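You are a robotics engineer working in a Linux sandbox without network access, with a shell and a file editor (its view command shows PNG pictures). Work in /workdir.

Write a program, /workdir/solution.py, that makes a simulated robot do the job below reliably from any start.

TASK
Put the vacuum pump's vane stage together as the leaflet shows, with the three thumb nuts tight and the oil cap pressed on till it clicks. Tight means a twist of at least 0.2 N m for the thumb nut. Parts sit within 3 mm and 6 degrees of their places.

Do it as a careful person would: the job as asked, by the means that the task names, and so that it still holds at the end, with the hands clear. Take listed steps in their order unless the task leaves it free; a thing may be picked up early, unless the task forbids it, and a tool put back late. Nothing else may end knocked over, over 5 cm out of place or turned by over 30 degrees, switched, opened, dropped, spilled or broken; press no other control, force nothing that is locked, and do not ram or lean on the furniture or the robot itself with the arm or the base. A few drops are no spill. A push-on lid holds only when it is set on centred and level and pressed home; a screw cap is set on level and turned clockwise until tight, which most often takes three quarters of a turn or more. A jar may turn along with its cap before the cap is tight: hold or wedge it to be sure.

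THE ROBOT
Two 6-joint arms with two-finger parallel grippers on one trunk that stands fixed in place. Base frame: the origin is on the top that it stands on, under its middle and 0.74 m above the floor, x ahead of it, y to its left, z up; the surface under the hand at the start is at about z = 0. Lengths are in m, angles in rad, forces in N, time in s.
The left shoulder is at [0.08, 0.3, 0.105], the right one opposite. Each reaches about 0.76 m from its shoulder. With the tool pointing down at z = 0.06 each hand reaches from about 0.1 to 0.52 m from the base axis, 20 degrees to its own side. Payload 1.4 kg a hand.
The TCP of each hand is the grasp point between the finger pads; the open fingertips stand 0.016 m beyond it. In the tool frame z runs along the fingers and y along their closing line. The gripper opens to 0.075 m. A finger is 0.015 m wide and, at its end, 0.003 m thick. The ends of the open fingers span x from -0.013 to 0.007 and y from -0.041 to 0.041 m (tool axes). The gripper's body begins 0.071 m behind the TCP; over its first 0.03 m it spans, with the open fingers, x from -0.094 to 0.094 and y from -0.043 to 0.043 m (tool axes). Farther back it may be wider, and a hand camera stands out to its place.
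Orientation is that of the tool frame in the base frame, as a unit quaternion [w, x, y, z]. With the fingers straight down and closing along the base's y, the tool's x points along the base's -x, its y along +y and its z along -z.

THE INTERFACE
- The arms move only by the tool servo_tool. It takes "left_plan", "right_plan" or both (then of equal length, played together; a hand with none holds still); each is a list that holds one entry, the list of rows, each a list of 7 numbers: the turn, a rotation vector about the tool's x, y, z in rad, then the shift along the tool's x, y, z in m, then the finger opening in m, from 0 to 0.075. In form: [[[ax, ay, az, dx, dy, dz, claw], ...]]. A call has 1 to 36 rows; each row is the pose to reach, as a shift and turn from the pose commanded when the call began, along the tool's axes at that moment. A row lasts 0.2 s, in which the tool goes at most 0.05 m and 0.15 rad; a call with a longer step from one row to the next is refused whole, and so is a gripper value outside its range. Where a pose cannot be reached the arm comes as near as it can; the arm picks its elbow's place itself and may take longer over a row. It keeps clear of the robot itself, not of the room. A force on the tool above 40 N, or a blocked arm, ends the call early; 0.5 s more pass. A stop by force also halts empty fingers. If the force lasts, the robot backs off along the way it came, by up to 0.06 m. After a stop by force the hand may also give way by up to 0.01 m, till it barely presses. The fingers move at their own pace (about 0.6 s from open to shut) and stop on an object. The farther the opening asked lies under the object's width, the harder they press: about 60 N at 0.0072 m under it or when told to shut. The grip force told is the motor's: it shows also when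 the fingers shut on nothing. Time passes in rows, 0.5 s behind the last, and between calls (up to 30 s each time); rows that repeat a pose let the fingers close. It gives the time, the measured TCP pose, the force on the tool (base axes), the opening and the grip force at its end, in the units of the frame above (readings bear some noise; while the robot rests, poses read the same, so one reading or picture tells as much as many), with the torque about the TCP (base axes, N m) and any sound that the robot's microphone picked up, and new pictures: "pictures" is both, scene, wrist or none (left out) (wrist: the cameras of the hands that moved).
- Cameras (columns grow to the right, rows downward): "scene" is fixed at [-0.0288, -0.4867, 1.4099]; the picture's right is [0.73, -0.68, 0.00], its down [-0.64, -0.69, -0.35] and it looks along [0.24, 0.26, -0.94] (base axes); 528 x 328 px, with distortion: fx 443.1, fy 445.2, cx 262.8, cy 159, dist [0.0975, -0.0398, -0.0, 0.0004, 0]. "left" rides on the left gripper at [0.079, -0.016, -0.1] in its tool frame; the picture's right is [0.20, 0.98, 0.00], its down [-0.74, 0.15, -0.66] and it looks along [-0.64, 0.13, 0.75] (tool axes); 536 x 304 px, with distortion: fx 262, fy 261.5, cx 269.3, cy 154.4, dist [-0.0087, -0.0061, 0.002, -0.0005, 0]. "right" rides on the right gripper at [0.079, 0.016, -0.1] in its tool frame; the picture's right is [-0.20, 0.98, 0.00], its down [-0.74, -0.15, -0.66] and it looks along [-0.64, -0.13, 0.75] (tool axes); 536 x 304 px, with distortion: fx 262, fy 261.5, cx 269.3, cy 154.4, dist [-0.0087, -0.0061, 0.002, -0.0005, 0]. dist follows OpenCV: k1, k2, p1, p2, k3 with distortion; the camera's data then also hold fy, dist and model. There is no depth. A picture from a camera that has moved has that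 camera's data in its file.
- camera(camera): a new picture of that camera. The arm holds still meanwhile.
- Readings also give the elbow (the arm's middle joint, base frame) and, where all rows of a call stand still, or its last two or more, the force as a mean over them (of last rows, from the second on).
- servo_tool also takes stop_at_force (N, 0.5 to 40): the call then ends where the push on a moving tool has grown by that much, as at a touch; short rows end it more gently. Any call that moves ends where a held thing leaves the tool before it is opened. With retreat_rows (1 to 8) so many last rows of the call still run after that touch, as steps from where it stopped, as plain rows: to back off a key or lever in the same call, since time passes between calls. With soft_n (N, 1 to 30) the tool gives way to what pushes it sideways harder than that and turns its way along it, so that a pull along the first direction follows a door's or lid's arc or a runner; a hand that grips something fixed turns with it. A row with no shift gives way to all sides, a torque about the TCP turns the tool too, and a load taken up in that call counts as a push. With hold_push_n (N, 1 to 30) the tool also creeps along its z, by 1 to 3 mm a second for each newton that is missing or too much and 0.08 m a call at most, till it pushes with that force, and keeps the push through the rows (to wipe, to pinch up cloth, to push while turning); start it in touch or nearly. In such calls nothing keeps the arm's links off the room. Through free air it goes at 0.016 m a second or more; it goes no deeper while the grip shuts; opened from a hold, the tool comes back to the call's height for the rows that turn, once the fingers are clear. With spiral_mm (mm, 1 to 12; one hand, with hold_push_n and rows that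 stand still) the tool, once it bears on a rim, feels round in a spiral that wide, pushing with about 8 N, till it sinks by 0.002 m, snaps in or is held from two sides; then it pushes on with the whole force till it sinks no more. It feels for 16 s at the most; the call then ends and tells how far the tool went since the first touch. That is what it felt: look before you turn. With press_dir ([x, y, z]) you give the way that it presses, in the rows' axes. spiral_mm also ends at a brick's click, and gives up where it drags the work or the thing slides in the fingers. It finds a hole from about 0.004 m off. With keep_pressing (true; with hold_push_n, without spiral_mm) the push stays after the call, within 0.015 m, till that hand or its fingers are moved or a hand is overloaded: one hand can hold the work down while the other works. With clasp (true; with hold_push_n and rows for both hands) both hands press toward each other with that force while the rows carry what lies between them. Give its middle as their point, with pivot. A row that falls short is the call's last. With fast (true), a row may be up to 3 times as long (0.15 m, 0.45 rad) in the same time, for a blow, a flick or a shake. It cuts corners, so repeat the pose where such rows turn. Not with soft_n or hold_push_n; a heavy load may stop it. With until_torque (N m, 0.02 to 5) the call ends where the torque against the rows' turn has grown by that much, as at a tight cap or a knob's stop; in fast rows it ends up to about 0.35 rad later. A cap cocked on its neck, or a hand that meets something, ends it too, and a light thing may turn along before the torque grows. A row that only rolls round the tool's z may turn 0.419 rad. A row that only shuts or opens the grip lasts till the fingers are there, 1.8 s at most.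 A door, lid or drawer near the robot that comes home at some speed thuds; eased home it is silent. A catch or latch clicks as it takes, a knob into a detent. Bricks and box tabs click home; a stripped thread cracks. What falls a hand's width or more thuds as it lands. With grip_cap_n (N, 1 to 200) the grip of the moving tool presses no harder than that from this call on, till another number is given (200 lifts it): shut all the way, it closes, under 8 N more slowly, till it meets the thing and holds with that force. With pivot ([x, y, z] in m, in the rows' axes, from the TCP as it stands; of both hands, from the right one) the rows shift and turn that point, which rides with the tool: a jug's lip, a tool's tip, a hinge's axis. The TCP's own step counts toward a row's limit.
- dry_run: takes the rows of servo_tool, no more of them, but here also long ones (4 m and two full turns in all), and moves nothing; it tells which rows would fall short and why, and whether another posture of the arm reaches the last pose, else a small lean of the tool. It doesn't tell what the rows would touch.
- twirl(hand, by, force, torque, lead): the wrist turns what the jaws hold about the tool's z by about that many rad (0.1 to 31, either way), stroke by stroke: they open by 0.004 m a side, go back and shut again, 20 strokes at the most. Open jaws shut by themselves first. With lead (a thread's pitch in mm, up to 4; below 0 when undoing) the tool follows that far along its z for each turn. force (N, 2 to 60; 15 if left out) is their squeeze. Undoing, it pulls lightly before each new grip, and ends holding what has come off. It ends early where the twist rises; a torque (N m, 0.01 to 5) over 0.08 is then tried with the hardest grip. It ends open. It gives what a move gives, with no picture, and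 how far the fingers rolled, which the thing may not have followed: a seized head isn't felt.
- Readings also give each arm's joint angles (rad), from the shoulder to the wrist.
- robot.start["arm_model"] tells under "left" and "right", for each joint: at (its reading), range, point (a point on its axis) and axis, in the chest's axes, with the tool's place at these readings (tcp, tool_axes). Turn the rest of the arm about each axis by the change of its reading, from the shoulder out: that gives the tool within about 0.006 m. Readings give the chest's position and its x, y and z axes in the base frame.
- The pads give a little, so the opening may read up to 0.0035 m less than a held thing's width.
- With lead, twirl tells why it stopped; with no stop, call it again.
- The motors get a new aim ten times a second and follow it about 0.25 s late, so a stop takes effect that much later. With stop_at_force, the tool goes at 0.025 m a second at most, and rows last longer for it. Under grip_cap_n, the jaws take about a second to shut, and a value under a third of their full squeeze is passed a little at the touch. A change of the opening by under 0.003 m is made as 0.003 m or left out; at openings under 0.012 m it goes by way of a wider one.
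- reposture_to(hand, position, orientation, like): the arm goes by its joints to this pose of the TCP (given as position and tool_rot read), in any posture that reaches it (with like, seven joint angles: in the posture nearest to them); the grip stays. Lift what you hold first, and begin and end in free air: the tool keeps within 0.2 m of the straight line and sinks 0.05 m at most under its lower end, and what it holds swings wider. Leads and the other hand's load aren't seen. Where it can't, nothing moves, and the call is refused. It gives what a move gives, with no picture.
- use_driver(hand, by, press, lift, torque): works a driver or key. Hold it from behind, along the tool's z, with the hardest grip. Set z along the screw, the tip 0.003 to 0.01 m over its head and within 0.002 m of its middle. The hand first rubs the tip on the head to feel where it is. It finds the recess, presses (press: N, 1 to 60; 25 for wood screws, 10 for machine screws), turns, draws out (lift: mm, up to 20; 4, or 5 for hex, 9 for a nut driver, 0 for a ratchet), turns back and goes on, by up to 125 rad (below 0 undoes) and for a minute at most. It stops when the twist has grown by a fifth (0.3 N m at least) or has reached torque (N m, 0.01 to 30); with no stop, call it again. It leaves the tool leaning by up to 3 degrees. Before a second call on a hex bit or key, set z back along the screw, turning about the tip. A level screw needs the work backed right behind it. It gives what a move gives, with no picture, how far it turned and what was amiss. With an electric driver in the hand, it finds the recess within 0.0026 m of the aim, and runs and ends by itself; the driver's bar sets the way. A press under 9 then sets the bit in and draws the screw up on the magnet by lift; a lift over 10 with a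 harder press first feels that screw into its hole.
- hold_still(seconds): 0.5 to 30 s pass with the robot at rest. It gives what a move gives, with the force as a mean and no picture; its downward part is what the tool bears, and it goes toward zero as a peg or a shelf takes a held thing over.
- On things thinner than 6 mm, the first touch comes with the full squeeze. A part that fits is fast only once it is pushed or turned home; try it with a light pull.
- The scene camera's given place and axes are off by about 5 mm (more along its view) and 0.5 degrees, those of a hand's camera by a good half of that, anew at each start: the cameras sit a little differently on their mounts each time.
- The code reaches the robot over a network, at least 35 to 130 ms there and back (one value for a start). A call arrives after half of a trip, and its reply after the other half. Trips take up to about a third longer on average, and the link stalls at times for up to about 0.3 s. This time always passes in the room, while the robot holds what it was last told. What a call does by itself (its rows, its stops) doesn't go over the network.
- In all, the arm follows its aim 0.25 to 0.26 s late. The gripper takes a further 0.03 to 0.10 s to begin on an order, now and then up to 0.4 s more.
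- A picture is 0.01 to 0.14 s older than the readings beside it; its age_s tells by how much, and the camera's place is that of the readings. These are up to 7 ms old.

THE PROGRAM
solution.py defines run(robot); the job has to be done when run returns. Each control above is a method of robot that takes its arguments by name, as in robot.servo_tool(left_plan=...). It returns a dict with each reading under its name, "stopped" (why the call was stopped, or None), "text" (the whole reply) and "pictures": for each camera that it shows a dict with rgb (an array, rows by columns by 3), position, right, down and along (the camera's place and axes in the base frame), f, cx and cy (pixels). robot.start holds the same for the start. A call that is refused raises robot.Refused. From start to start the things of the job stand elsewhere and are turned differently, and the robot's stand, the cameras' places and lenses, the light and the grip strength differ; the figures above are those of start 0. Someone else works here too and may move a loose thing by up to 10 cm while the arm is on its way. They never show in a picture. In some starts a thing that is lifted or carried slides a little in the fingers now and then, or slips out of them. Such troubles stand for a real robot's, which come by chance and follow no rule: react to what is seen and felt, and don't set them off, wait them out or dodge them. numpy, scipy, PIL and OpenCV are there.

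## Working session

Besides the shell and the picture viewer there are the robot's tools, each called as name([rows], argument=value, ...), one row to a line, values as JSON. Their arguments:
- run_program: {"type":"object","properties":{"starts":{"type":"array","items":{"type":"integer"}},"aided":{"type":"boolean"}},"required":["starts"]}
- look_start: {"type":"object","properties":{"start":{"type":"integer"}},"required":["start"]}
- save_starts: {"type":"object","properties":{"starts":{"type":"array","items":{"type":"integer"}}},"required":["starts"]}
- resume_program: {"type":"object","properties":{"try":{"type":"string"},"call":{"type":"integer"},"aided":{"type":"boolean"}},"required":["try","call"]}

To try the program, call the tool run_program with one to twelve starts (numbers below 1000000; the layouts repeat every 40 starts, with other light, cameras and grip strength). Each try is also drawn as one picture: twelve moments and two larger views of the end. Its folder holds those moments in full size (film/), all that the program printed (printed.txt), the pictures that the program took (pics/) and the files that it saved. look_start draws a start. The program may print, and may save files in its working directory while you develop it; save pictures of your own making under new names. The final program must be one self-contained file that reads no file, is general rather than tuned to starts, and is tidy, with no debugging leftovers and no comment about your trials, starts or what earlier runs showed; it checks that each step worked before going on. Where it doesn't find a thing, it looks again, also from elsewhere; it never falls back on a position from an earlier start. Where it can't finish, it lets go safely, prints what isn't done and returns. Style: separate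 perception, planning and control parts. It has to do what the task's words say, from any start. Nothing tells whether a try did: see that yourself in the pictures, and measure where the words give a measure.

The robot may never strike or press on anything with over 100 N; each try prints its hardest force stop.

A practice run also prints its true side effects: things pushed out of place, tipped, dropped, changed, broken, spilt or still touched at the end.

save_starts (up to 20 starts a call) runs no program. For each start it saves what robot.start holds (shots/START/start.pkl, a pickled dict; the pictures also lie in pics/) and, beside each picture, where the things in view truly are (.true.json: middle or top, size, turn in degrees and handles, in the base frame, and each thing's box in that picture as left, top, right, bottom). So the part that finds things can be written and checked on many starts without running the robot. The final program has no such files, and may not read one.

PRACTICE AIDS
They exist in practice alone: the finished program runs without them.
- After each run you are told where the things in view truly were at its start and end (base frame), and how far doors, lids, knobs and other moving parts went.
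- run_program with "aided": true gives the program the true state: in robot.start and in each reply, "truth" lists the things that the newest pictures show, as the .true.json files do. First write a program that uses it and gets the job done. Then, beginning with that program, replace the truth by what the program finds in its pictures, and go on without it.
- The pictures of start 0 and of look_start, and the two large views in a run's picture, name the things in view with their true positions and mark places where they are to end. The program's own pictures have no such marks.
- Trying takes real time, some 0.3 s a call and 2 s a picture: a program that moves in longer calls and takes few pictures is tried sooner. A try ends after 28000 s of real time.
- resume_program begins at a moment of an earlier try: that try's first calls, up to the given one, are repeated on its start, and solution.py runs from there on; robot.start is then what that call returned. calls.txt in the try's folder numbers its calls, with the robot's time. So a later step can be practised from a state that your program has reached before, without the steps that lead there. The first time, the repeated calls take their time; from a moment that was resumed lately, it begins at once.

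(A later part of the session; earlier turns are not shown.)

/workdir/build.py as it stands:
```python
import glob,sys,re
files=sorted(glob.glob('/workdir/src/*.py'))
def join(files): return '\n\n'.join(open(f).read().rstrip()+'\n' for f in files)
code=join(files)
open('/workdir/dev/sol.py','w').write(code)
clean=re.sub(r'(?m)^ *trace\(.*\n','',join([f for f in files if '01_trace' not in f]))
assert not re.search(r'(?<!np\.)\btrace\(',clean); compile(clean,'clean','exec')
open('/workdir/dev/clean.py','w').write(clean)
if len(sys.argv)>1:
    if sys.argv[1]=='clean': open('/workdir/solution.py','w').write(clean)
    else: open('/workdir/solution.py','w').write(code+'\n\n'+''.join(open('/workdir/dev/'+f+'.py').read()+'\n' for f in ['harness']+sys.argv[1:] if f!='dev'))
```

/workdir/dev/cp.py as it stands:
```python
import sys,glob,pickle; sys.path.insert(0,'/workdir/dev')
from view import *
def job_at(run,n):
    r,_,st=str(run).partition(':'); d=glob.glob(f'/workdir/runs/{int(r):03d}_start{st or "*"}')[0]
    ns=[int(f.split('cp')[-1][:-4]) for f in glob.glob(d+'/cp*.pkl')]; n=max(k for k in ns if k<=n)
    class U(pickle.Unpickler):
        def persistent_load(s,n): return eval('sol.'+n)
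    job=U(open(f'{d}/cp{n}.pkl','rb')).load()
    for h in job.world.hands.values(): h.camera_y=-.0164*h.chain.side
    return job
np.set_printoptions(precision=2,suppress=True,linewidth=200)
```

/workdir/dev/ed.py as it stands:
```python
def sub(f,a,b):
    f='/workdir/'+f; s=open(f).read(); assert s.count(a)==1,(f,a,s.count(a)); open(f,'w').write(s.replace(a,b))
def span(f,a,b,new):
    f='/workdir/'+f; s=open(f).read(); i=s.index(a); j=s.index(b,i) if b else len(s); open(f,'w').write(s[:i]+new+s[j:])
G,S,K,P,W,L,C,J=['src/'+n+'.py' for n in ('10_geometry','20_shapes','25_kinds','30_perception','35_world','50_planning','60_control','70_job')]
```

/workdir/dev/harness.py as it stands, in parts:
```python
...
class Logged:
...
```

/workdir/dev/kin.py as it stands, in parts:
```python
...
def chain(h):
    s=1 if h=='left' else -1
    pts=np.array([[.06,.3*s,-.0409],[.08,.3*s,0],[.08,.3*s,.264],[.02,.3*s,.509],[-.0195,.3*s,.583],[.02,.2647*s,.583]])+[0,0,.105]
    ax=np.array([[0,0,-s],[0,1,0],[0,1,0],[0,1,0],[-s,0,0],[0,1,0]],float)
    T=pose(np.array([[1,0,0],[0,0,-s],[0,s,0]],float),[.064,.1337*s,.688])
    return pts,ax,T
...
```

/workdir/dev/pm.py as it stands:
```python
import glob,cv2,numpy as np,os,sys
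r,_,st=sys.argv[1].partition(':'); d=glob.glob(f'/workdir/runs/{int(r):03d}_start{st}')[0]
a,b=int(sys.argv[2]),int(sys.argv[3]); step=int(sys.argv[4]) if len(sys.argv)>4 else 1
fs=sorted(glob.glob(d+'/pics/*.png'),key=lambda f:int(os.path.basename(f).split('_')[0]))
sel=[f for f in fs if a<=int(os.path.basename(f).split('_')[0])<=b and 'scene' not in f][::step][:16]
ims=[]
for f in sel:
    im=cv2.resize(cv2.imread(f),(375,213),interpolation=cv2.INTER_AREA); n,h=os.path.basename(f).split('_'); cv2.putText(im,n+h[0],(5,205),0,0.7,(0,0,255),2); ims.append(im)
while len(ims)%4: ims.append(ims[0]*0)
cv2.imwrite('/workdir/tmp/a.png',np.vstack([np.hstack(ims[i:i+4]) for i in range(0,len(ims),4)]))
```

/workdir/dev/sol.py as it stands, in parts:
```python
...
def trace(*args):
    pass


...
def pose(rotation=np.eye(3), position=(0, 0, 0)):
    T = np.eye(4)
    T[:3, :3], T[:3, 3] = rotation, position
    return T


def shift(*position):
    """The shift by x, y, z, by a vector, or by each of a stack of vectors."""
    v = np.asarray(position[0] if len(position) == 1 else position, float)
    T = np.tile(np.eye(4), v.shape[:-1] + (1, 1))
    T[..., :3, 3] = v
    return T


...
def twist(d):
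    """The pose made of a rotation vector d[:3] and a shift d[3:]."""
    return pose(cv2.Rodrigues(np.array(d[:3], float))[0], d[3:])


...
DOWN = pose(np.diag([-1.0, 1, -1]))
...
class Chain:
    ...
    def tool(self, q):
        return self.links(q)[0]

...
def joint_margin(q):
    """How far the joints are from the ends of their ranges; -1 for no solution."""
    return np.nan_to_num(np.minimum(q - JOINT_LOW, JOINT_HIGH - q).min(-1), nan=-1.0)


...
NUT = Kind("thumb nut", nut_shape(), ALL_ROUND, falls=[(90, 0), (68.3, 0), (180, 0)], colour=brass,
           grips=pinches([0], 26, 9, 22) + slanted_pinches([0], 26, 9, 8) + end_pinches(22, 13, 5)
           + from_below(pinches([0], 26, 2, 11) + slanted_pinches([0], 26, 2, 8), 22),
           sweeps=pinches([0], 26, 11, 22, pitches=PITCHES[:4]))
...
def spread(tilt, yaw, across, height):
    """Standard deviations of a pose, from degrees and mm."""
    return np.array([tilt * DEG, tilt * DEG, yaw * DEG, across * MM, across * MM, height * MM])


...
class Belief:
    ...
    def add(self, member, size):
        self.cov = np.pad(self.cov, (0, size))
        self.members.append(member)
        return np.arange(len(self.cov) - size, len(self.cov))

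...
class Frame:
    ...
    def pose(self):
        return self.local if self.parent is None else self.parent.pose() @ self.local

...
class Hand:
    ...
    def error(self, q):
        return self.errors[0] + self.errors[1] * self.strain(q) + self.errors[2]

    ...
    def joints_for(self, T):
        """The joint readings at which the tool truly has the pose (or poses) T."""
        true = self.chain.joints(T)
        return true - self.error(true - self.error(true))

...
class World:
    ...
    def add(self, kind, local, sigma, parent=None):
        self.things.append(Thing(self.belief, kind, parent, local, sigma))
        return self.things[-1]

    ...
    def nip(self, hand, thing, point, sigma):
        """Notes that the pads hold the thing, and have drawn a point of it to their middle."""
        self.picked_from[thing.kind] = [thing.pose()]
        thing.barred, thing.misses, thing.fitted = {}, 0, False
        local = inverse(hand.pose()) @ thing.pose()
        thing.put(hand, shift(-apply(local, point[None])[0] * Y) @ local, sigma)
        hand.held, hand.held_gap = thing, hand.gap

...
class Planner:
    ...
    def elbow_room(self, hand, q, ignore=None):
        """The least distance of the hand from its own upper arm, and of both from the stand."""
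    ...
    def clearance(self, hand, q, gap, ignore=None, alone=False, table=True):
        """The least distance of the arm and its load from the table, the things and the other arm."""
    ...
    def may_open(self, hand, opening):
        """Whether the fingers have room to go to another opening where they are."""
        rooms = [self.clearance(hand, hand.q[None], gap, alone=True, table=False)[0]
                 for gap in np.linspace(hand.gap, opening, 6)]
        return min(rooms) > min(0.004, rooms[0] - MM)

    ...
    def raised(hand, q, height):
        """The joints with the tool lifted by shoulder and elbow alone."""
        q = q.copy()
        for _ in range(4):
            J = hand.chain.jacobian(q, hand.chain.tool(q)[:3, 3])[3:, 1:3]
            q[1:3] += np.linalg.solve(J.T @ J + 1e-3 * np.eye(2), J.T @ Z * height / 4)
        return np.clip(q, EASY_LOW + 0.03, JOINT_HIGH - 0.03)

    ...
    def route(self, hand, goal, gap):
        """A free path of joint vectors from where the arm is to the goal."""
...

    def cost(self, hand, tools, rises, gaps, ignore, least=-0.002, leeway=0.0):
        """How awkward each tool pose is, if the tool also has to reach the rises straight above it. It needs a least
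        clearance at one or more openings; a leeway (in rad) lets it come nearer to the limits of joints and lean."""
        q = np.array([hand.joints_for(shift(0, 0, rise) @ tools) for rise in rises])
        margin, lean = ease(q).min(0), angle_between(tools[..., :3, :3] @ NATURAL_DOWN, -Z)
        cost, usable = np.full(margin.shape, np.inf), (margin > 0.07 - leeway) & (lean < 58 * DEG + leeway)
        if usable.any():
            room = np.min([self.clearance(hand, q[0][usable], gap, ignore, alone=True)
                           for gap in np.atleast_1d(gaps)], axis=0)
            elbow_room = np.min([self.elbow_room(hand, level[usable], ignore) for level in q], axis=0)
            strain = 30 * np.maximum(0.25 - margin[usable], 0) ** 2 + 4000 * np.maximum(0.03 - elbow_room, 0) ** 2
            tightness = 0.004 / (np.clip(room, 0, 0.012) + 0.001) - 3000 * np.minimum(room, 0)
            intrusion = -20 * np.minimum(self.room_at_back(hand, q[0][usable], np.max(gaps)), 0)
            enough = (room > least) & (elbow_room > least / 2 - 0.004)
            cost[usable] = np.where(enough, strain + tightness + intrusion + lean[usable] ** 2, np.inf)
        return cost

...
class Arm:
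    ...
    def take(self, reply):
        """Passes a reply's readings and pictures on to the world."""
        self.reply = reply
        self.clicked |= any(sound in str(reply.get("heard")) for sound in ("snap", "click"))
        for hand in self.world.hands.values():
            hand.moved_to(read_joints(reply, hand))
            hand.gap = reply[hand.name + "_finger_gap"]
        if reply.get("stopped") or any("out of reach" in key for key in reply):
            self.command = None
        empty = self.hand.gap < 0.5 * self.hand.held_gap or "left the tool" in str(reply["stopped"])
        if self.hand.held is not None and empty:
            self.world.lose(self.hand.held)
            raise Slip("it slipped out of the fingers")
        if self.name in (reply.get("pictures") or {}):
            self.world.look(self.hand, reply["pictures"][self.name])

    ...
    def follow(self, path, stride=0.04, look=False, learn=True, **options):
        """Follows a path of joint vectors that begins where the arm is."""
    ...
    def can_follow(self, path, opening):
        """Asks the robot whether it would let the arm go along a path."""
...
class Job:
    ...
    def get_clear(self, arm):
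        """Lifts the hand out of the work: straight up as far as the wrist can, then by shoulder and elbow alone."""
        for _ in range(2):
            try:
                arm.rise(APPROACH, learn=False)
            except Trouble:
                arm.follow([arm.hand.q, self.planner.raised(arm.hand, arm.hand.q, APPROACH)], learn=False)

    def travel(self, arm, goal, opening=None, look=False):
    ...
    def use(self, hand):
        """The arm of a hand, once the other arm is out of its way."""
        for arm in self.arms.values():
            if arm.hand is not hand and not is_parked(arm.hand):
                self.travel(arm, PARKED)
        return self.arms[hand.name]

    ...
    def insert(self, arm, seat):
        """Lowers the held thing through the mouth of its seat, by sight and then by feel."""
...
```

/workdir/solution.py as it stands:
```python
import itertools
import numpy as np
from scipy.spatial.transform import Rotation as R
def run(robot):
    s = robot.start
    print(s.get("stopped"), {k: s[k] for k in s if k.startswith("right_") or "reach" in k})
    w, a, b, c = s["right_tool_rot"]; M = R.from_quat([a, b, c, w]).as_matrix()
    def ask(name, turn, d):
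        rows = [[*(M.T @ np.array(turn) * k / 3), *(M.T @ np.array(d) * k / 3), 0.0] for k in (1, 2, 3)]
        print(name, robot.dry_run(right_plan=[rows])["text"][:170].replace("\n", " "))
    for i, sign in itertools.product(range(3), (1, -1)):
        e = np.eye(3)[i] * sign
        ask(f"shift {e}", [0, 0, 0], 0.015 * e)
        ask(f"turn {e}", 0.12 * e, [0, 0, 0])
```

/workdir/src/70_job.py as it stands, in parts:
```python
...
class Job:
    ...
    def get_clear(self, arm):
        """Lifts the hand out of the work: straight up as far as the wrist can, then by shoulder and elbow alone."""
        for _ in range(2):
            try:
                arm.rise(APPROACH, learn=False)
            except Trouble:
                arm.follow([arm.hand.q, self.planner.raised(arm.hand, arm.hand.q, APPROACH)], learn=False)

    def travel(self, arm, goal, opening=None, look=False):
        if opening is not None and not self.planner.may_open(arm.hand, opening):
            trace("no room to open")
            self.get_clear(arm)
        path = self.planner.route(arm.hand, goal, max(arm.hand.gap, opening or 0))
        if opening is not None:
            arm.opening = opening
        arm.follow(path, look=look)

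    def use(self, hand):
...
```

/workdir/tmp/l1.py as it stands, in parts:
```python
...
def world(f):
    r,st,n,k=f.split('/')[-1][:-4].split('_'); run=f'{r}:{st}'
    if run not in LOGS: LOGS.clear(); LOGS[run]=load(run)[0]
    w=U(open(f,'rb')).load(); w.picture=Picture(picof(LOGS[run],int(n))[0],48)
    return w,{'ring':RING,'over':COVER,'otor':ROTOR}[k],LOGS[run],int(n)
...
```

```bash
cd /workdir && cp tmp/solution_064.py solution.py && sed -n '/    def may_lean/,/^# =====/p' solution.py; sed -n '/^def leaflet_shape/,/return s.finish/p' solution.py; grep -n "^LEAFLET = " -A2 solution.py; python - <<'EOF'
import cv2,numpy as np
d='/workdir/runs/073_start798/pics/'
def crop(n,c): return cv2.resize(cv2.getRectSubPix(cv2.imread(d+f'{n}_right.png'),(110,100),c),(330,300),interpolation=cv2.INTER_CUBIC)
cv2.imwrite('/workdir/tmp/a.png',np.hstack([crop(232,(268,130)),crop(233,(192,122)),crop(238,(422,90)),crop(240,(112,76)),crop(247,(298,50))]))
EOF
```

```text
    def may_lean(self, kind):
        return kind in (ROTOR, RING, COVER) and self.lost_near is not None

    def proof(self, kind, fit, usual):
        """The share of an outline that has to show. A leaning disc shows less, but a long outline seldom
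        fits by chance."""
        is_long = self.may_lean(kind) and kind.shape.radius > 0.04 and fit.length > 600
        return min(usual - self.lenience.get(kind, 0.0), 0.58 if is_long else 1.0)

    def regain(self, hand, thing, blockers):
        """Looks for a big held thing that has slid or tipped far in the fingers. Tells whether it shows."""
        pads, cov = shift(0, 0, 0.008), thing.jolt() + np.diag(spread(2, 2, 0.4, 0.4) ** 2)
        slides = [pads @ twist([roll, tilt, 0, 0, 0, z]) @ inverse(pads)
                  for roll, tilt, z in itertools.product((-0.15, 0, 0.15), (-0.3, 0, 0.3), (0, 0.008, 0.014))]
        fits = [fit_shape(self.picture, thing.shape, inverse(hand.camera.local) @ slide @ thing.local, cov, blockers)
                for slide in slides]
        fit = max(fits, key=lambda fit: fit.support if fit and fit.length > 400 else 0)
        if not fit or fit.support < 0.5:
            return False
        thing.put(hand, hand.camera.local @ fit.T, spread(3, 3, 3, 3))
        self.belief.update(hand.camera, thing, fit.T, fit.information, fit.pull)
        return True

    def shows_colour(self, thing, spots):
        """Whether the newest picture has the colour of a thing at some spots of it."""
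        spots = apply(inverse(self.viewer.camera.pose()) @ thing.pose(), spots)
        in_view = self.picture.shows(self.picture.project(spots)).all()
        return in_view and self.picture.shows_colour(thing.kind.colour, spots)

    def sort_ends(self, cap):
        """Turns the estimate of the cap end for end if its dark bore says so. Tells whether an end shows."""
        T, middle = inverse(self.viewer.camera.pose()) @ cap.pose(), cap.shape.middle
        facing = unit(inverse(T)[:3, 3] - middle)[2]
        if abs(facing) < 0.45:
            return False
        radii = np.reshape([2.5 * MM, 8.5 * MM], (2, 1, 1))
        rings = apply(T, middle * (1 + np.sign(facing)) + spin(Z, ALL_ROUND * DEG)[:, :3, 0] * radii)
        inner, outer = np.median(self.picture.sample(self.picture.rgb, self.picture.project(rings))[..., 0], axis=1)
        if (inner < 0.7 * outer) != (facing < 0):
            cap.turn_by(shift(2 * middle) @ spin(X, np.pi))
        return True

    def sort_lugs(self, ring):
        """Turns the estimate of the ring by whole lugs if the newest picture shows the gap between them elsewhere."""
        T, turns = inverse(self.viewer.camera.pose()) @ ring.pose(), spin(Z, np.arange(6) * np.pi / 3)
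        blockers, cov = self.blockers(self.viewer, ring), np.diag(spread(0.5, 0.5, 0.5, 0.5) ** 2)
        fits = [Outline(self.picture, ring.shape, way, blockers).refine(way, way, cov, (1.5,)) for way in T @ turns]
        evidence = np.array([(fit.support - 0.4) * fit.length for fit in fits])
        if unit(inverse(T)[:3, 3])[2] > 0.5 and evidence.max() > evidence[0] + 15:
            ring.turn_by(turns[evidence.argmax()])

    # ---- finding things. Once one has been lost, they may lie any way, and on top of others.

    def discover(self, kind):
        """Adds a thing of the kind if the newest picture shows one that isn't known yet."""
        camera, shape = self.viewer.camera.pose(), kind.shape
        blockers, fits = self.blockers(self.viewer), []
        tilt, yaw = (2.5, 3) if self.lost_near is None else (5, 6)
        streaks = lying_pins(self.picture, camera) if kind is PIN else []
        for k, T in enumerate(streaks + self.candidates(camera, kind)):
            prior = inverse(camera) @ T
            ray = np.r_[0, 0, 0, unit(inverse(prior)[:3, 3])] * 0.012
            cov = level(T, spread(tilt, yaw, 2 + 10 * shape.radius, 0.1)) + np.outer(ray, ray)
            fit = fit_shape(self.picture, shape, prior, cov, blockers)
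            if fit is not None and fit.length > 0.4 * Outline(self.picture, shape, fit.T).length:
                fit.support += 0.4 * (k < len(streaks))
                fits.append((fit, T))
        fits.sort(key=lambda f: 6 / f[0].length - f[0].support)
        rays = [apply(fit.T, shape.middle[None])[0] for fit, _ in fits]
        for k, (fit, T) in enumerate(fits):
            beaten = any(angle_between(better, rays[k]) * norm(better) < min(shape.radius, 0.04) for better in rays[:k])
            if not beaten and self.is_convincing(kind, fit) and not self.may_be_known(kind, rays[k]):
                return self.admit(kind, fit, T)
        return None

    def candidates(self, camera, kind):
        """Rough poses at which the newest picture may show a thing of the kind."""
        if kind is LEAFLET:
            places = np.mgrid[0.3:0.75:0.008, -0.7:0.7:0.008, 0:1].reshape(3, -1).T
            return scan(self.picture, camera, *upper_edges(kind.shape, np.eye(4)), places,
                        spin(Z, np.arange(-0.6, 0.6, 0.03)), 8)
        table = np.mgrid[-0.15:0.72:0.004, -0.85:0.85:0.004, 0:1].reshape(3, -1).T
        seen = apply(inverse(camera), table)
        table = table[(room_in_view(seen) > -0.06) & (norm(seen) < min(0.64, 1.8 * camera[2, 3])) & in_work_area(table)]
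        found, places = list(self.picked_from.get(kind, ())), self.resting_places(table, kind)
        for rest in kind.rests[:1 if self.lost_near is None else None]:
            middles = apply(inverse(camera), places + apply(rest, kind.shape.middle[None]))
            likely = room_in_view(middles) > 0.005
            if len(kind.grips):
                spots = middles[likely, None] + (kind.spots - kind.shape.middle) * rest[2, 2]
                likely[likely] = self.picture.shows_colour(kind.colour, spots)
            found += scan(self.picture, camera, *upper_edges(kind.shape, rest), places[likely],
                          spin(Z, kind.yaws(rest)) @ rest, 8)
        if self.may_lean(kind):
            found += leaning_discs(self.picture, camera, kind.shape, self.leaning_places(camera, table))
        return found

    def leaning_places(self, camera, table):
        """Places in view, above some places of the table, for the middle of a disc that leans or stands on edge."""
        places = np.concatenate([table + height * Z for height in np.arange(0.022, 0.12, 0.016)])
        places = places[(room_in_view(apply(inverse(camera), places)) > -0.01) & (STAND.distance(places) > 0.012)]
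        room = self.distance(places, size=0.04)
        borne = (places[:, 2] < 0.06) | (room < 0.035)
        return places[(room > 0.004) & borne & (self.distance(places, size=0.2) > 0.045)]

    def resting_places(self, table, kind):
        """Free places, at or above some places of the table, on which a thing of the kind may rest."""
        places = table
        for thing in self.things if self.lost_near is not None else ():
            T = thing.pose()
            for solid in thing.shape.solids:
                top = solid.corners[:, 2].max() * Z
                above = solid.distance(apply(inverse(T), table) * [1, 1, 0] + top) < 0.3 * kind.shape.radius
                places = np.r_[places, table[above] + T[2, 3] * Z + top]
        return places[self.distance(places + 3 * MM * Z, size=0.7 * kind.shape.radius) > 2 * MM]

    def is_convincing(self, kind, fit):
        if (fit.support < self.proof(kind, fit, kind.proof)
                or self.picture.shows_colour(kind.colour, apply(fit.T, kind.spots)) == kind.plain):
            return False
        if kind is LEAFLET:
            return fit.length > 200 and np.linalg.eigvalsh(fit.information[3:5, 3:5]).min() > (2 * MM) ** -2
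        halo = apply(fit.T, kind.shape.middle[None]) + 0.045 * spin(Z, ALL_ROUND * DEG)[:, :3, 0]
        if kind.shape.radius < 0.04 and self.picture.shows_colour(red, halo, 0.33):  # a bit of a red bin
            return False
        T = self.viewer.camera.pose() @ fit.T
        middle = apply(T, kind.shape.middle[None])
        room = min(self.distance(middle, size=0.7 * kind.shape.radius)[0], STAND.distance(middle)[0] + 0.01)
        unhidden = 0.8 if self.lost_near is None else 0.55
        return (in_work_area(middle)[0] and room > min(middle[0, 2] - kind.shape.lowest(T), 0.014) / 4
                and np.mean(room_in_view(apply(fit.T, kind.shape.corners)) > -0.008) > self.proof(kind, fit, 0.85)
                and fit.length > unhidden * Outline(self.picture, kind.shape, fit.T).length)

    def may_be_known(self, kind, middle):
        """Whether a known thing of the kind may have its middle there, in the frame of the camera."""
        for thing in self.all(kind):
            T, J = self.belief.relation(self.viewer.camera, thing)
            J, miss = T[:3, :3] @ J[3:], middle - apply(T, kind.shape.middle[None])[0]
            cov = J @ self.belief.cov @ J.T + np.eye(3) * (4 * MM) ** 2 + np.outer(middle, middle) * 0.04 ** 2
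            if miss @ np.linalg.solve(cov, miss) < 14:
                return True
        return False

    def admit(self, kind, fit, T):
        """Adds a thing that was fitted near the pose T. It rests on the table unless it leans or overhangs another."""
        camera = self.viewer.camera
        footprint = apply(camera.pose() @ fit.T, kind.shape.skin) * [1, 1, 0] + 4 * MM * Z
        overhangs = self.lost_near is not None and self.distance(footprint).min() < -2 * MM
        if overhangs or self.may_lean(kind) and 1e-6 < abs(T[2, 2]) < 0.99:
            thing = self.add(kind, T, spread(10, 10, 50, 5))
        else:
            yaw = 0.1 if len(kind.yaws(T)) == 1 else 20
            thing = self.add(kind, shift(0, 0, -kind.shape.lowest(T)) @ T, spread(0.05, yaw, 50, 0.2))
            if kind is ROTOR:  # on its rim, it may rest at any roll
                self.belief.loosen(thing.slot[2:3], 12 * DEG)
        fit.soften(self.viewer.curvature())
        self.belief.update(camera, thing, fit.T, 0.2 * fit.information, 0.2 * fit.pull)
        thing.seen, thing.support = True, fit.support
        for other in self.things[:-1]:
            if (other.parent is None and other.shape.radius < 0.7 * kind.shape.radius
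                    and self.distance(other.middle()[None], but=other)[0] < 0):
                self.things.remove(other)  # it was only a part of this one
        if kind in CONTENTS:
            content, places = CONTENTS[kind]
            for place in places:
                self.add(content, shift(np.array(place) * MM), spread(0.7, 1, 0.4, 0.2), thing)
        return thing


# ======================================================================================
def leaflet_shape():
    """A board that leans back on a prop."""
    s = Shape()
    s.solids.append(Hull(np.array([(x, y, z) for y in (-210, 210) for x, z in ((-96, 0), (96, 0), (96, 265))]) * MM))
    s.line((-96, -210, 1), (96, -210, 265), (96, 210, 265), (-96, 210, 1), (-96, -210, 1))
    return s.finish()
598:LEAFLET = Kind("leaflet", leaflet_shape(), proof=0.92, lenience=0.0)
599-PUMP = Kind("pump base", pump_shape(), proof=0.75, lenience=0.1)
600-PIN_RACK = Kind("pin rack", rack_shape(15, 38, 14.8, 60), (0, 180), proof=0.82, lenience=0.06, colour=brown,
```

View /workdir/tmp/a.png

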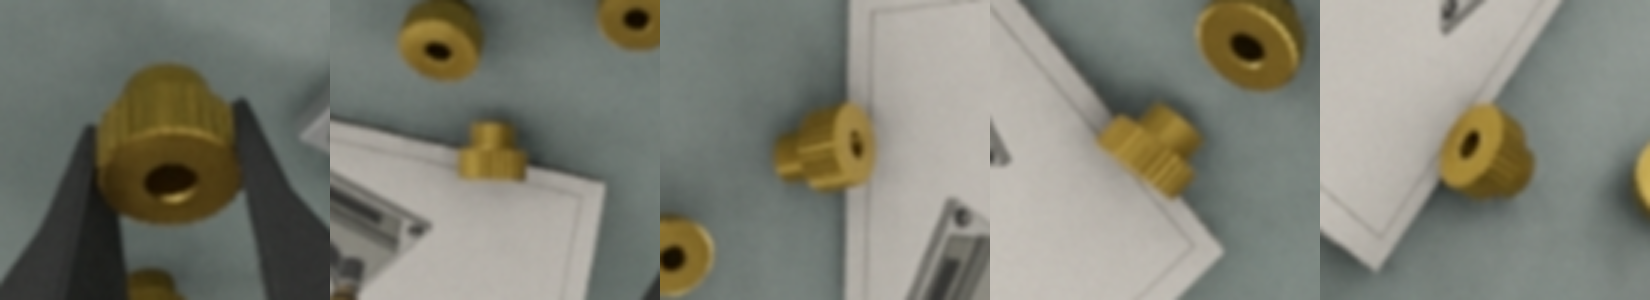

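```bash
cd /workdir && cat dev/ed.py | head -30 && cat > tmp/chk3.py <<'EOF'
import sys; sys.path.insert(0,"/workdir/dev")
from cp import *
job=job_at('65:754',155); S=sol; W=job.world; hand=W.hands['right']; P=job.planner
q=np.array([1.649,-0.099,2.374,1.084,1.562,0.12]); hand.q=q; T=hand.chain.tool(q+hand.error(q))
print('now',P.elbow_room(hand,q[None])*1e3)
for i in range(3):
  for sg in (1,-1):
    e=np.eye(3)[i]*sg
    A=S.shift(0.015*e)@T; B=T.copy(); B[:3,:3]=S.twist(np.r_[0.12*e,0,0,0])[:3,:3]@T[:3,:3]
    print(e,P.elbow_room(hand,hand.joints_for(np.array([A,B])))*1e3)
EOF
python tmp/chk3.py; cat dev/res.py | head -50
```

```text
def sub(f,a,b):
    f='/workdir/'+f; s=open(f).read(); assert s.count(a)==1,(f,a,s.count(a)); open(f,'w').write(s.replace(a,b))
def span(f,a,b,new):
    f='/workdir/'+f; s=open(f).read(); i=s.index(a); j=s.index(b,i) if b else len(s); open(f,'w').write(s[:i]+new+s[j:])
G,S,K,P,W,L,C,J=['src/'+n+'.py' for n in ('10_geometry','20_shapes','25_kinds','30_perception','35_world','50_planning','60_control','70_job')]
now [4.81]
[1. 0. 0.] [ 0.32 -1.33]
[-1. -0. -0.] [4.49 4.26]
[0. 1. 0.] [4.47 0.29]
[-0. -1. -0.] [-6.4   4.48]
[0. 0. 1.] [4.79 0.78]
[-0. -0. -1.] [4.53 0.74]
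def _first(job):
    t,=job.world.all(_K); job.world.picked_from[_K]=[t.pose()]; job.world.lose(t); job.world.lost_near=np.array(_NEAR); NCALL[0]=_N; open('n0','w').write(str(_N))
    for a in job.arms.values():
        a.command=None; a.take(a.robot.start); a.opening=a.hand.gap
    job.back_off(None)
_K,_N,_NEAR,_CP=RING,120,(.16,.11,.03),'/workdir/runs/062_start659/cp113.pkl'
def run(robot): dev_run(robot,_CP,_first,stop=lambda job,seat: len(job.log)>=4)
```

```bash
cd /workdir && python - <<'EOF'
import sys; sys.path.insert(0,'/workdir/dev')
from ed import *
sub(L,'''    def cost(self, hand, tools, rises, gaps''','''    def ways_out(self, hand):
        """Short paths out of a cramped posture that come no nearer to any thing, the roomiest first."""
        steps = self.random.normal(0, [0.08, 0.06, 0.08, 0.1, 0.1, 0.15], (400, 1, 6))
        paths = hand.q + steps * np.linspace(0, 1, 5)[:, None]
        clear = self.clearance(hand, paths.reshape(-1, 6), hand.gap).reshape(-1, 5)
        merit = self.elbow_room(hand, paths.reshape(-1, 6)).reshape(-1, 5).mean(1) + np.minimum(clear[:, -1], 0.02) / 2
        usable = (clear.min(1) > min(clear[0, 0] - MM, 0.014)) & (joint_margin(paths[:, -1]) > 0)
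        return paths[usable][np.argsort(-merit[usable])[:40]]

    def cost(self, hand, tools, rises, gaps''')
sub(C,'''        if reply.get("stopped") or any("out of reach" in key for key in reply):
''','''        self.held_back = any("out of reach" in key for key in reply)
        if reply.get("stopped") or self.held_back:
''')
sub(J,'''self.planner.raised(arm.hand, arm.hand.q, APPROACH)], learn=False)
''','''self.planner.raised(arm.hand, arm.hand.q, APPROACH)], learn=False)
            if arm.held_back:
                self.edge_away(arm)

    def edge_away(self, arm):
        """Frees a hand that the robot holds back from its own body, by the best way that the robot allows."""
        for path in self.planner.ways_out(arm.hand):
            if arm.can_follow(path[1:], arm.opening):
                arm.follow(path, stride=0.012, learn=False)
                return
''')
EOF
grep -n -A12 "    def travel" src/70_job.py; grep -n "arm.rise(reach.height, look=True)" -B3 -A3 src/70_job.py; cat dev/full.py | head -70
```

```text
156:    def travel(self, arm, goal, opening=None, look=False):
157-        if opening is not None and not self.planner.may_open(arm.hand, opening):
158-            trace("no room to open")
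159-            self.get_clear(arm)
160-        path = self.planner.route(arm.hand, goal, max(arm.hand.gap, opening or 0))
161-        if opening is not None:
162-            arm.opening = opening
163-        arm.follow(path, look=look)
164-
165-    def use(self, hand):
166-        """The arm of a hand, once the other arm is out of its way."""
167-        for arm in self.arms.values():
168-            if arm.hand is not hand and not is_parked(arm.hand):
334-                     learn=False)
335-        arm.shut_on(thing.kind.widths[reach.k])
336-        self.world.grasp(hand, thing, reach.k)
337:        arm.rise(reach.height, look=True)
338-        trace("in hand", (untwist(thing.local @ thing.kind.grips[reach.k]) / np.repeat([DEG, MM], 3)))
339-        return arm
340-
def dev_run(robot,resume=None,first=None,stop=None):
    robot=Logged(robot)
    job=restore(resume,robot) if resume else Job(robot); W[0]=job.world
    try:
        if not resume: job.log=[]; job.persist('table',job.survey); checkpoint(job)
        if first: first(job)
        for k,seat in enumerate(job.seats()):
            if k<len(job.log): seat.__dict__.update(job.log[k].__dict__); continue
            if stop and stop(job,seat): break
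            job.complete(seat); job.log.append(seat); say('DONE',seat.kind.name);  checkpoint(job)
    except Exception: say(_tb.format_exc()); print(_tb.format_exc()[-150:])
    try:
        job.finish(); job.report()
        if 'truth' in robot.start: robot.camera(camera='scene')
    except Exception: say(_tb.format_exc()); print(_tb.format_exc()[-150:])
run=dev_run
```

```bash
cd /workdir && python - <<'EOF'
import sys; sys.path.insert(0,'/workdir/dev')
from ed import *
span(J,'    def travel(self, arm, goal','    def use(self, hand)','''    def travel(self, arm, goal, opening=None, look=False):
        """Takes a free route to a posture, and another if the robot holds the arm back far from it."""
        if opening is not None and not self.planner.may_open(arm.hand, opening):
            trace("no room to open")
            self.get_clear(arm)
        for _ in range(4):
            path = self.planner.route(arm.hand, goal, max(arm.hand.gap, opening or 0))
            if opening is not None:
                arm.opening = opening
            arm.follow(path, look=look)
            if not arm.held_back or abs(goal - arm.hand.q).max() < 0.3:
                return
            self.edge_away(arm)

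''')
sub(J,'''                arm.follow(path, stride=0.012, learn=False)
                return
''','''                trace("edging away", path[-1] - path[0])
                arm.follow(path, stride=0.012, learn=False)
                return
''')
open('dev/edge.py','w').write('''def run(robot):
    robot=Logged(robot); job=Job(robot); W[0]=job.world; arm=job.arms['right']; arm.opening=0.0; hand=arm.hand
    n=job.world.add(NUT,shift(*hand.pose()[:2,3],0.003),spread(1,1,1,1))
    job.world.nip(hand,n,n.shape.middle,spread(5,10,3,2))
    for k in range(2):
        try:
            job.travel(arm,hand.joints_for(shift(0.28,-0.1,0.17)@DOWN)); print('got to',hand.pose()[:3,3].round(3)); break
        except Trouble as t:
            print(t); job.get_clear(arm); print('clear at',hand.pose()[:3,3].round(3))
''')
EOF
python build.py full edge && tail -12 solution.py | head -3
```

```text
run=dev_run

def run(robot):
```

resume_program(try="073_start765", call=526, aided=true)

```text
start 765: the program ran to its end; ended at 1123 s after 4 calls; force stops 0; side effects: vp nut1 is still touched; picture: runs/075_start765/film.png
truly, at the start (base frame, m): dowel pin middle [0.38, 0.332, 0.021], turned -90.0 degrees; dowel pin middle [0.38, 0.288, 0.021], turned -90.0 degrees; slotted rotor middle [0.212, 0.296, 0.014], turned 171.0 degrees; stator ring middle [0.155, 0.139, 0.014], turned 162.0 degrees; vane middle [0.23, -0.221, 0.018], turned 0.0 degrees; vane middle [0.23, -0.259, 0.018], turned 0.0 degrees; vane middle [0.23, -0.297, 0.018], turned 0.0 degrees; end cover middle [0.341, -0.316, 0.016], turned -120.0 degrees; thumb nut middle [0.133, -0.01, 0.011], turned -99.0 degrees; thumb nut middle [0.041, -0.169, 0.011], turned 110.0 degrees;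 thumb nut middle [0.42, -0.059, 0.011], turned 78.0 degrees; oil cap middle [0.169, -0.131, 0.008], turned 30.0 degrees; leaflet middle [0.636, -0.101, 0.133], turned -88.0 degrees; oil can middle [0.66, 0.5, 0.093], turned -75.0 degrees; parts bin middle [0.62, -0.58, 0.063], turned -92.0 degrees
truly, at the end (base frame, m): dowel pin middle [0.324, -0.041, 0.057], turned -149.0 degrees; stator ring middle [0.31, 0.0, 0.066], turned -90.0 degrees; end cover middle [0.31, 0.001, 0.097], turned -90.0 degrees; thumb nut middle [0.347, 0.0, 0.099], turned -81.0 degrees; thumb nut middle [0.283, -0.095, 0.156], turned 22.0 degrees; oil cap middle [0.169, -0.131, 0.008], turned 30.0 degrees; leaflet middle [0.637, -0.101, 0.133], turned -88.0 degrees
got to [ 0.28 -0.1   0.17]
```

```bash
cd /workdir && COLS=230 dev/tr 75 0 99 m | head -40
```

```text
[1]   hold_still right rows 0 t 1117.0 gap 0.0244 F [0.3, -0.1, -1.3] M [0.03, 0.01, 0.0]  {'stops so far': 1}
[2]   hold_still right rows 0 t 1118.0 gap 0.0244 F [1.1, -0.7, -1.2] M [0.04, -0.01, 0.01]  {'stops so far': 1}
[3]   reposture_to right rows 0 t 1118.9 gap 0.0244 F [0.4, -0.2, 0.2] M [-0.03, -0.02, 0.0]  {'stops so far': 1}
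[4]   servo_tool right rows 17 t 1122.9 gap 0.0244 F [0.6, -0.3, -0.2] M [0.0, -0.04, 0.01]  {'stops so far': 1}
```

```bash
cd /workdir && cat > dev/edge.py <<'EOF'
def run(robot):
    robot=Logged(robot); job=Job(robot); W[0]=job.world; arm=job.arms['right']; arm.opening=0.0; hand=arm.hand
    n=job.world.add(NUT,shift(*hand.pose()[:2,3],0.0),spread(1,1,1,1))
    job.world.nip(hand,n,n.shape.middle,spread(5,10,3,2))
    for k in range(2):
        job.get_clear(arm); print('clear at',hand.pose()[:3,3].round(3))
    job.travel(arm,hand.joints_for(shift(0.28,-0.1,0.17)@DOWN)); print('got to',hand.pose()[:3,3].round(3))
EOF
python build.py full edge
```

```text
(no output)
```

resume_program(try="073_start765", call=512, aided=true)

```text
start 765: the program ran to its end; ended at 1126 s after 11 calls; force stops 0; side effects: vp nut1 is still touched; picture: runs/076_start765/film.png
truly, at the start (base frame, m): dowel pin middle [0.38, 0.332, 0.021], turned -90.0 degrees; dowel pin middle [0.38, 0.288, 0.021], turned -90.0 degrees; slotted rotor middle [0.212, 0.296, 0.014], turned 171.0 degrees; stator ring middle [0.155, 0.139, 0.014], turned 162.0 degrees; vane middle [0.23, -0.221, 0.018], turned 0.0 degrees; vane middle [0.23, -0.259, 0.018], turned 0.0 degrees; vane middle [0.23, -0.297, 0.018], turned 0.0 degrees; end cover middle [0.341, -0.316, 0.016], turned -120.0 degrees; thumb nut middle [0.133, -0.01, 0.011], turned -99.0 degrees; thumb nut middle [0.041, -0.169, 0.011], turned 110.0 degrees; thumb nut middle [0.42, -0.059, 0.011], turned 78.0 degrees; oil cap middle [0.169, -0.131, 0.008], turned 30.0 degrees; leaflet middle [0.636, -0.101, 0.133], turned -88.0 degrees; oil can middle [0.66, 0.5, 0.093], turned -75.0 degrees; parts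 bin middle [0.62, -0.58, 0.063], turned -92.0 degrees
truly, at the end (base frame, m): dowel pin middle [0.324, -0.041, 0.057], turned -149.0 degrees; dowel pin middle [0.324, 0.041, 0.057], turned -62.0 degrees; stator ring middle [0.31, 0.0, 0.066], turned -90.0 degrees; end cover middle [0.31, 0.001, 0.097], turned -90.0 degrees; thumb nut middle [0.347, 0.0, 0.099], turned -81.0 degrees; thumb nut middle [0.284, -0.097, 0.154], turned 24.0 degrees; oil cap middle [0.169, -0.131, 0.008], turned 30.0 degrees; leaflet middle [0.637, -0.101, 0.133], turned -88.0 degrees
clear at [ 0.02 -0.15  0.09]
clear at [ 0.02 -0.15  0.14]
got to [ 0.28 -0.1   0.17]
```

```bash
cd /workdir && COLS=200 dev/tr 76 0 99 m | sed "s/{'stops so far': 1}//; s/F \[.*M \[[^]]*\]//" | head -40
```

```text
[1]   hold_still right rows 0 t 1105.9 gap 0.0244   
[2]   hold_still right rows 0 t 1106.9 gap 0.0244   
[3]   reposture_to right rows 0 t 1107.7 gap 0.0244   
[4]   servo_tool right rows 7 t 1109.7 gap 0.0244   {'right hand out of reach, approached as far as the arm can': "row 7 (row 7: the arm would meet the robot's
[5]   reposture_to right rows 0 t 1111.0 gap 0.0244   
[6]   dry every row is in reach
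[6] edging away [ 0.03 -0.01 -0.01 -0.08 -0.08  0.01]
[7]   servo_tool right rows 7 t 1113.0 gap 0.0244   
[8]   servo_tool right rows 7 t 1115.0 gap 0.0244   
[9]   servo_tool right rows 7 t 1117.0 gap 0.0244   
[10]   servo_tool right rows 7 t 1119.0 gap 0.0244   
[11]   servo_tool right rows 32 t 1126.4 gap 0.0244   
```

```bash
cd /workdir && python build.py full && python dev/pm.py 73:786 540 760 6
```

```text
(no output)
```

run_program(starts=[798,786], aided=true)

```text
start 798: the program ran to its end; ended at 1365 s after 541 calls; force stops 0; side effects: none; picture: runs/077_start798/film.png
truly, at the start (base frame, m): dowel pin middle [0.38, 0.232, 0.021], turned -90.0 degrees; dowel pin middle [0.38, 0.188, 0.021], turned -90.0 degrees; slotted rotor middle [0.155, 0.148, 0.014], turned -131.0 degrees; stator ring middle [0.421, 0.051, 0.014], turned 0.0 degrees; vane middle [0.23, -0.283, 0.018], turned 0.0 degrees; vane middle [0.23, -0.321, 0.018], turned 0.0 degrees; vane middle [0.23, -0.359, 0.018], turned 0.0 degrees; vane middle [0.23, -0.397, 0.018], turned 0.0 degrees; end cover middle [0.368, -0.35, 0.016], turned -84.0 degrees; thumb nut middle [0.351, -0.238, 0.011], turned -43.0 degrees; thumb nut middle [0.444, -0.183, 0.011], turned 130.0 degrees; thumb nut middle [0.411, -0.126, 0.011], turned -135.0 degrees; oil cap middle [0.174, 0.076, 0.008], turned -86.0 degrees; leaflet middle [0.601, -0.323, 0.133], turned -91.0 degrees; oil can middle [0.66, 0.4, 0.093], turned -75.0 degrees
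truly, at the end (base frame, m): stator ring middle [0.309, -0.099, 0.066], turned -90.0 degrees; end cover middle [0.31, -0.1, 0.095], turned -90.0 degrees; thumb nut middle [0.347, -0.1, 0.099], turned -80.0 degrees; thumb nut middle [0.277, -0.141, 0.099], turned 6.0 degrees; thumb nut middle [0.277, -0.059, 0.099], turned 113.0 degrees; oil cap middle [0.3, -0.1, 0.11], turned 173.0 degrees; leaflet middle [0.601, -0.323, 0.133], turned -91.0 degrees
stator ring: it slipped out of the fingers
thumb nut: it is not where it seemed to be
oil cap: it is not where it seemed to be
The vane stage is together, the nuts are tight and the cap is on.

start 786: the program ran to its end; ended at 353 s after 127 calls; force stops 0; side effects: none; picture: runs/077_start786/film.png
truly, at the start (base frame, m): dowel pin middle [0.38, 0.332, 0.021], turned -90.0 degrees; dowel pin middle [0.38, 0.288, 0.021], turned -90.0 degrees; slotted rotor middle [0.555, 0.199, 0.014], turned 107.0 degrees; stator ring middle [0.261, 0.197, 0.014], turned -37.0 degrees; vane middle [0.23, -0.183, 0.018], turned 0.0 degrees; vane middle [0.23, -0.221, 0.018], turned 0.0 degrees; vane middle [0.23, -0.259, 0.018], turned 0.0 degrees; vane middle [0.23, -0.297, 0.018], turned 0.0 degrees; end cover middle [0.342, -0.334, 0.016], turned -76.0 degrees; thumb nut middle [0.442, 0.062, 0.011], turned -1.0 degrees; thumb nut middle [0.082, -0.085, 0.011], turned 64.0 degrees; thumb nut middle [0.363, -0.178, 0.011], turned -37.0 degrees; oil cap middle [0.369, 0.181, 0.008], turned -103.0 degrees; leaflet middle [0.56, -0.227, 0.133], turned -92.0 degrees; oil can middle [0.66, 0.5, 0.093], turned -75.0 degrees; parts bin middle [0.62, -0.58, 0.063], turned -92.0 degrees
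truly, at the end (base frame, m): dowel pin middle [0.353, 0.286, 0.011], turned -88.0 degrees; slotted rotor middle [0.555, 0.199, 0.014], turned 107.0 degrees; stator ring middle [0.261, 0.197, 0.014], turned -37.0 degrees; vane middle [0.23, -0.183, 0.018], turned 0.0 degrees; vane middle [0.23, -0.221, 0.018], turned 0.0 degrees; vane middle [0.23, -0.259, 0.018], turned 0.0 degrees; vane middle [0.23, -0.297, 0.018], turned 0.0 degrees; end cover middle [0.342, -0.334, 0.016], turned -76.0 degrees; thumb nut middle [0.442, 0.062, 0.011], turned -1.0 degrees; thumb nut middle [0.082, -0.085, 0.011], turned 64.0 degrees; thumb nut middle [0.363, -0.178, 0.011], turned -37.0 degrees; oil cap middle [0.369, 0.181, 0.008], turned -103.0 degrees; leaflet middle [0.56, -0.227, 0.133], turned -92.0 degrees
dowel pin: it slipped out of the fingers
dowel pin: it is not where it seemed to be
dowel pin: there is no way to grip it
dowel pin: it is not where it seemed to be
dowel pin: the fingers missed it
dowel pin: there is no way to grip it
dowel pin: there is no way to grip it
dowel pin: there is no way to grip it
dowel pin: there is no way to grip it
dowel pin: there is no way to grip it
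dowel pin: there is no way to grip it
dowel pin: there is no way to grip it
dowel pin: there is no way to grip it
dowel pin: there is no way to grip it
dowel pin: there is no way to grip it
dowel pin: there is no way to grip it
^^^^^^^^^^^^^^^^^^^^^^^^
  File "solution.py", line 2075, in persist
    raise Impasse(f"{name}: giving up")
<run_path>.Impasse: dowel pin: giving up

Not done: 1 x dowel pin, 1 x rotor, 1 x stator ring, 4 x vane, 1 x end cover, 3 x thumb nut, 1 x oil cap.
```

```bash
cd /workdir && COLS=190 dev/tr 77:786 20 140 | grep -v -e "at grip" -e "dry every" | sed "s/F \[.*M \[[^]]*\]//" | head -70; ls runs/077_start786/pics | grep png | sed 's/.png//; s/ight//; s/eft//' | sort -n | tr '\n' ' '; ls runs/077_start786 runs/077_start798 | grep cp | tr '\n' ' '; python dev/pm.py 77:786 55 130 1
```

```text
[22] found end cover 0.79 512 [ 329.7 -339.5   15.5] [ 0. -0.  1.] 13
[22] found vane rack 0.89 276 [ 218.9 -240.9    6.3] [0. 0. 1.] -1
[22] CHECKPOINT
[26] grip dowel pin left yaw 104 pitch 10 10 8 aside 0.0 open 24 room 8 0.03
[30] gap 6.5 8.0
[31] in hand [-0.14 -0.08 -0.58  0.33  0.05 -0.15]
[32] presented [ 0.8 -0.5 -0. ] [-0.6 -0.4 28.3]
[34] at 16 [ 0.4 -0.  -0. ] [-0.1  1.  14.8]
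[35] at 16 [ 0.3 -0.2 -0. ] [-0.3 -0.1 15.6]
[36] at 5 [ 0.1 -0.2 -0. ] [-0.2 -0.2  8.6]
[37]   servo_tool left rows 2 t 119.3 gap 0.0065   {'the left tool went since the first touch': [-0.0003, 0.001, -0.0031]}
[37] spiral [-1.5 -1.2  0. ] [ 0.1 -0.5  4.2]
[39] at 0 [-0.4 -0.1  0. ] [ 0.1 -0.4  4.3]
[41] pressed [ 0.   0.4 -0. ] [-0.3  0.1 -0.1]
[43] left True [ 0.1  0.2 -0. ] [-0.3  0.   0.1]
[43] DONE dowel pin
[43] CHECKPOINT
[44] grip dowel pin left yaw 89 pitch 10 10 8 aside 0.0 open 24 room 9 0.03
[49] gap 6.5 8.0
[50]   servo_tool left rows 7 t 145.1 gap 0.0  stopped in row 7 (left hand): the held thing left the tool; the commanded pose is now the measured one {
[50] TROUBLE it slipped out of the fingers
[58] found dowel pin 0.96 88 [354.1 279.3   3.9] [-0.94  0.34 -0.  ] -110
[62] MOVED dowel pin
[62] TROUBLE it is not where it seemed to be
[65] found dowel pin 0.95 76 [ 46.8 276.6   3.9] [-0.98  0.21  0.  ] -102
[69]   servo_tool right rows 30 t 191.3 gap 0.0749   {'right hand out of reach, approached as far as the arm can': 'row 28 (row 28: the arm would 
[69] TROUBLE there is no way to grip it
[72]   servo_tool right rows 7 t 200.7 gap 0.0749   {'right hand out of reach, approached as far as the arm can': 'row 3 (row 3: the arm would meet 
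[74] edging away [-0.21  0.05  0.08  0.01  0.1   0.17]
[76]   servo_tool right rows 10 t 207.3 gap 0.0749   {'right hand out of reach, approached as far as the arm can': 'row 8 (row 8: the arm would meet t
[76] MOVED dowel pin
[76] TROUBLE it is not where it seemed to be
[80]   servo_tool right rows 6 t 213.2 gap 0.0   {'right hand out of reach, approached as far as the arm can': 'row 4 (row 4: the arm would meet the ot
[82] found dowel pin 0.84 36 [  9.9 381.1   3.9] [-0.21  0.98  0.  ] -168
[86] fish out dowel pin left [ 10. 381.   4.] [-16.74   3.06 132.59   8.93  20.86  14.74]
[86] doubt dowel pin 8.711141162429183
[86] doubt dowel pin 8.711141162429183
[86] doubt dowel pin 8.711141162429183
[87]   servo_tool left rows 18 t 235.7 gap 0.0749   {'left hand out of reach, approached as far as the arm can': "row 16 (row 16: the arm would meet t
[89]   servo_tool left rows 7 t 237.7 gap 0.0749   {'left hand out of reach, approached as far as the arm can': "row 3 (row 3: the arm would meet the 
[91]   servo_tool left rows 6 t 239.5 gap 0.0749   {'left hand out of reach, approached as far as the arm can': "row 2 (row 2: the arm would meet the 
[93]   servo_tool left rows 6 t 241.3 gap 0.0749   {'left hand out of reach, approached as far as the arm can': "row 2 (row 2: the arm would meet th
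[95]   servo_tool left rows 6 t 243.2 gap 0.0749   {'left hand out of reach, approached as far as the arm can': "row 2 (row 2: the arm would meet th
[97]   servo_tool left rows 7 t 245.0 gap 0.0749   {'left hand out of reach, approached as far as the arm can': "row 2 (row 2: the arm would meet the r
[99]   servo_tool left rows 7 t 246.8 gap 0.0749   {'left hand out of reach, approached as far as the arm can': "row 2 (row 2: the arm would meet the
[101]   servo_tool left rows 7 t 248.6 gap 0.0749   {'left hand out of reach, approached as far as the arm can': "row 2 (row 2: the arm would meet th
[103] TROUBLE the fingers missed it
[105] TROUBLE there is no way to grip it
[107] TROUBLE there is no way to grip it
[109] TROUBLE there is no way to grip it
[111] TROUBLE there is no way to grip it
[113] TROUBLE there is no way to grip it
[115] TROUBLE there is no way to grip it
[117] TROUBLE there is no way to grip it
[119] TROUBLE there is no way to grip it
[121] TROUBLE there is no way to grip it
[123] TROUBLE there is no way to grip it
[125] TROUBLE there is no way to grip it
[125] Traceback (most recent call last):
  File "solution.py", line 2641, in dev_run
    job.complete(seat); job.log.append(seat); say('DONE',seat.kind.name);  checkpoint(job)
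    ~~~~~~~~~~~~^^^^^^
  File "solution.py", line 2061, in complete
    self.persist(seat.kind.name, step, seat)
    ~~~~~~~~~~~~^^^^^^^^^^^^^^^^^^^^^^^^^^^^
  File "solution.py", line 2075, in persist
    raise Impasse(f"{name}: giving up")
<run_path>.Impasse: dowel pin: giving up

[127]   camera right rows 0 t None gap None F None M None  {'taken': ''}
000_l 000_r 000_scene 004_l 007_r 010_l 013_l 016_l 019_l 024_r 027_r 030_r 037_l 040_l 042_l 044_l 047_l 048_l 049_l 051_l 054_l 056_l 059_l 061_l 064_l 065_l 067_l 072_l 075_l 077_l 080_l 082_l 086_l 091_r 099_r 104_r 106_r 113_l 115_l 117_l 119_l 121_l 124_l 126_l 128_l 160_scene cp22.pkl cp43.pkl cp115.pkl cp130.pkl cp144.pkl cp161.pkl cp174.pkl cp188.pkl cp20.pkl cp293.pkl cp397.pkl cp40.pkl cp493.pkl cp502.pkl cp510.pkl cp539.pkl cp58.pkl cp79.pkl 
```

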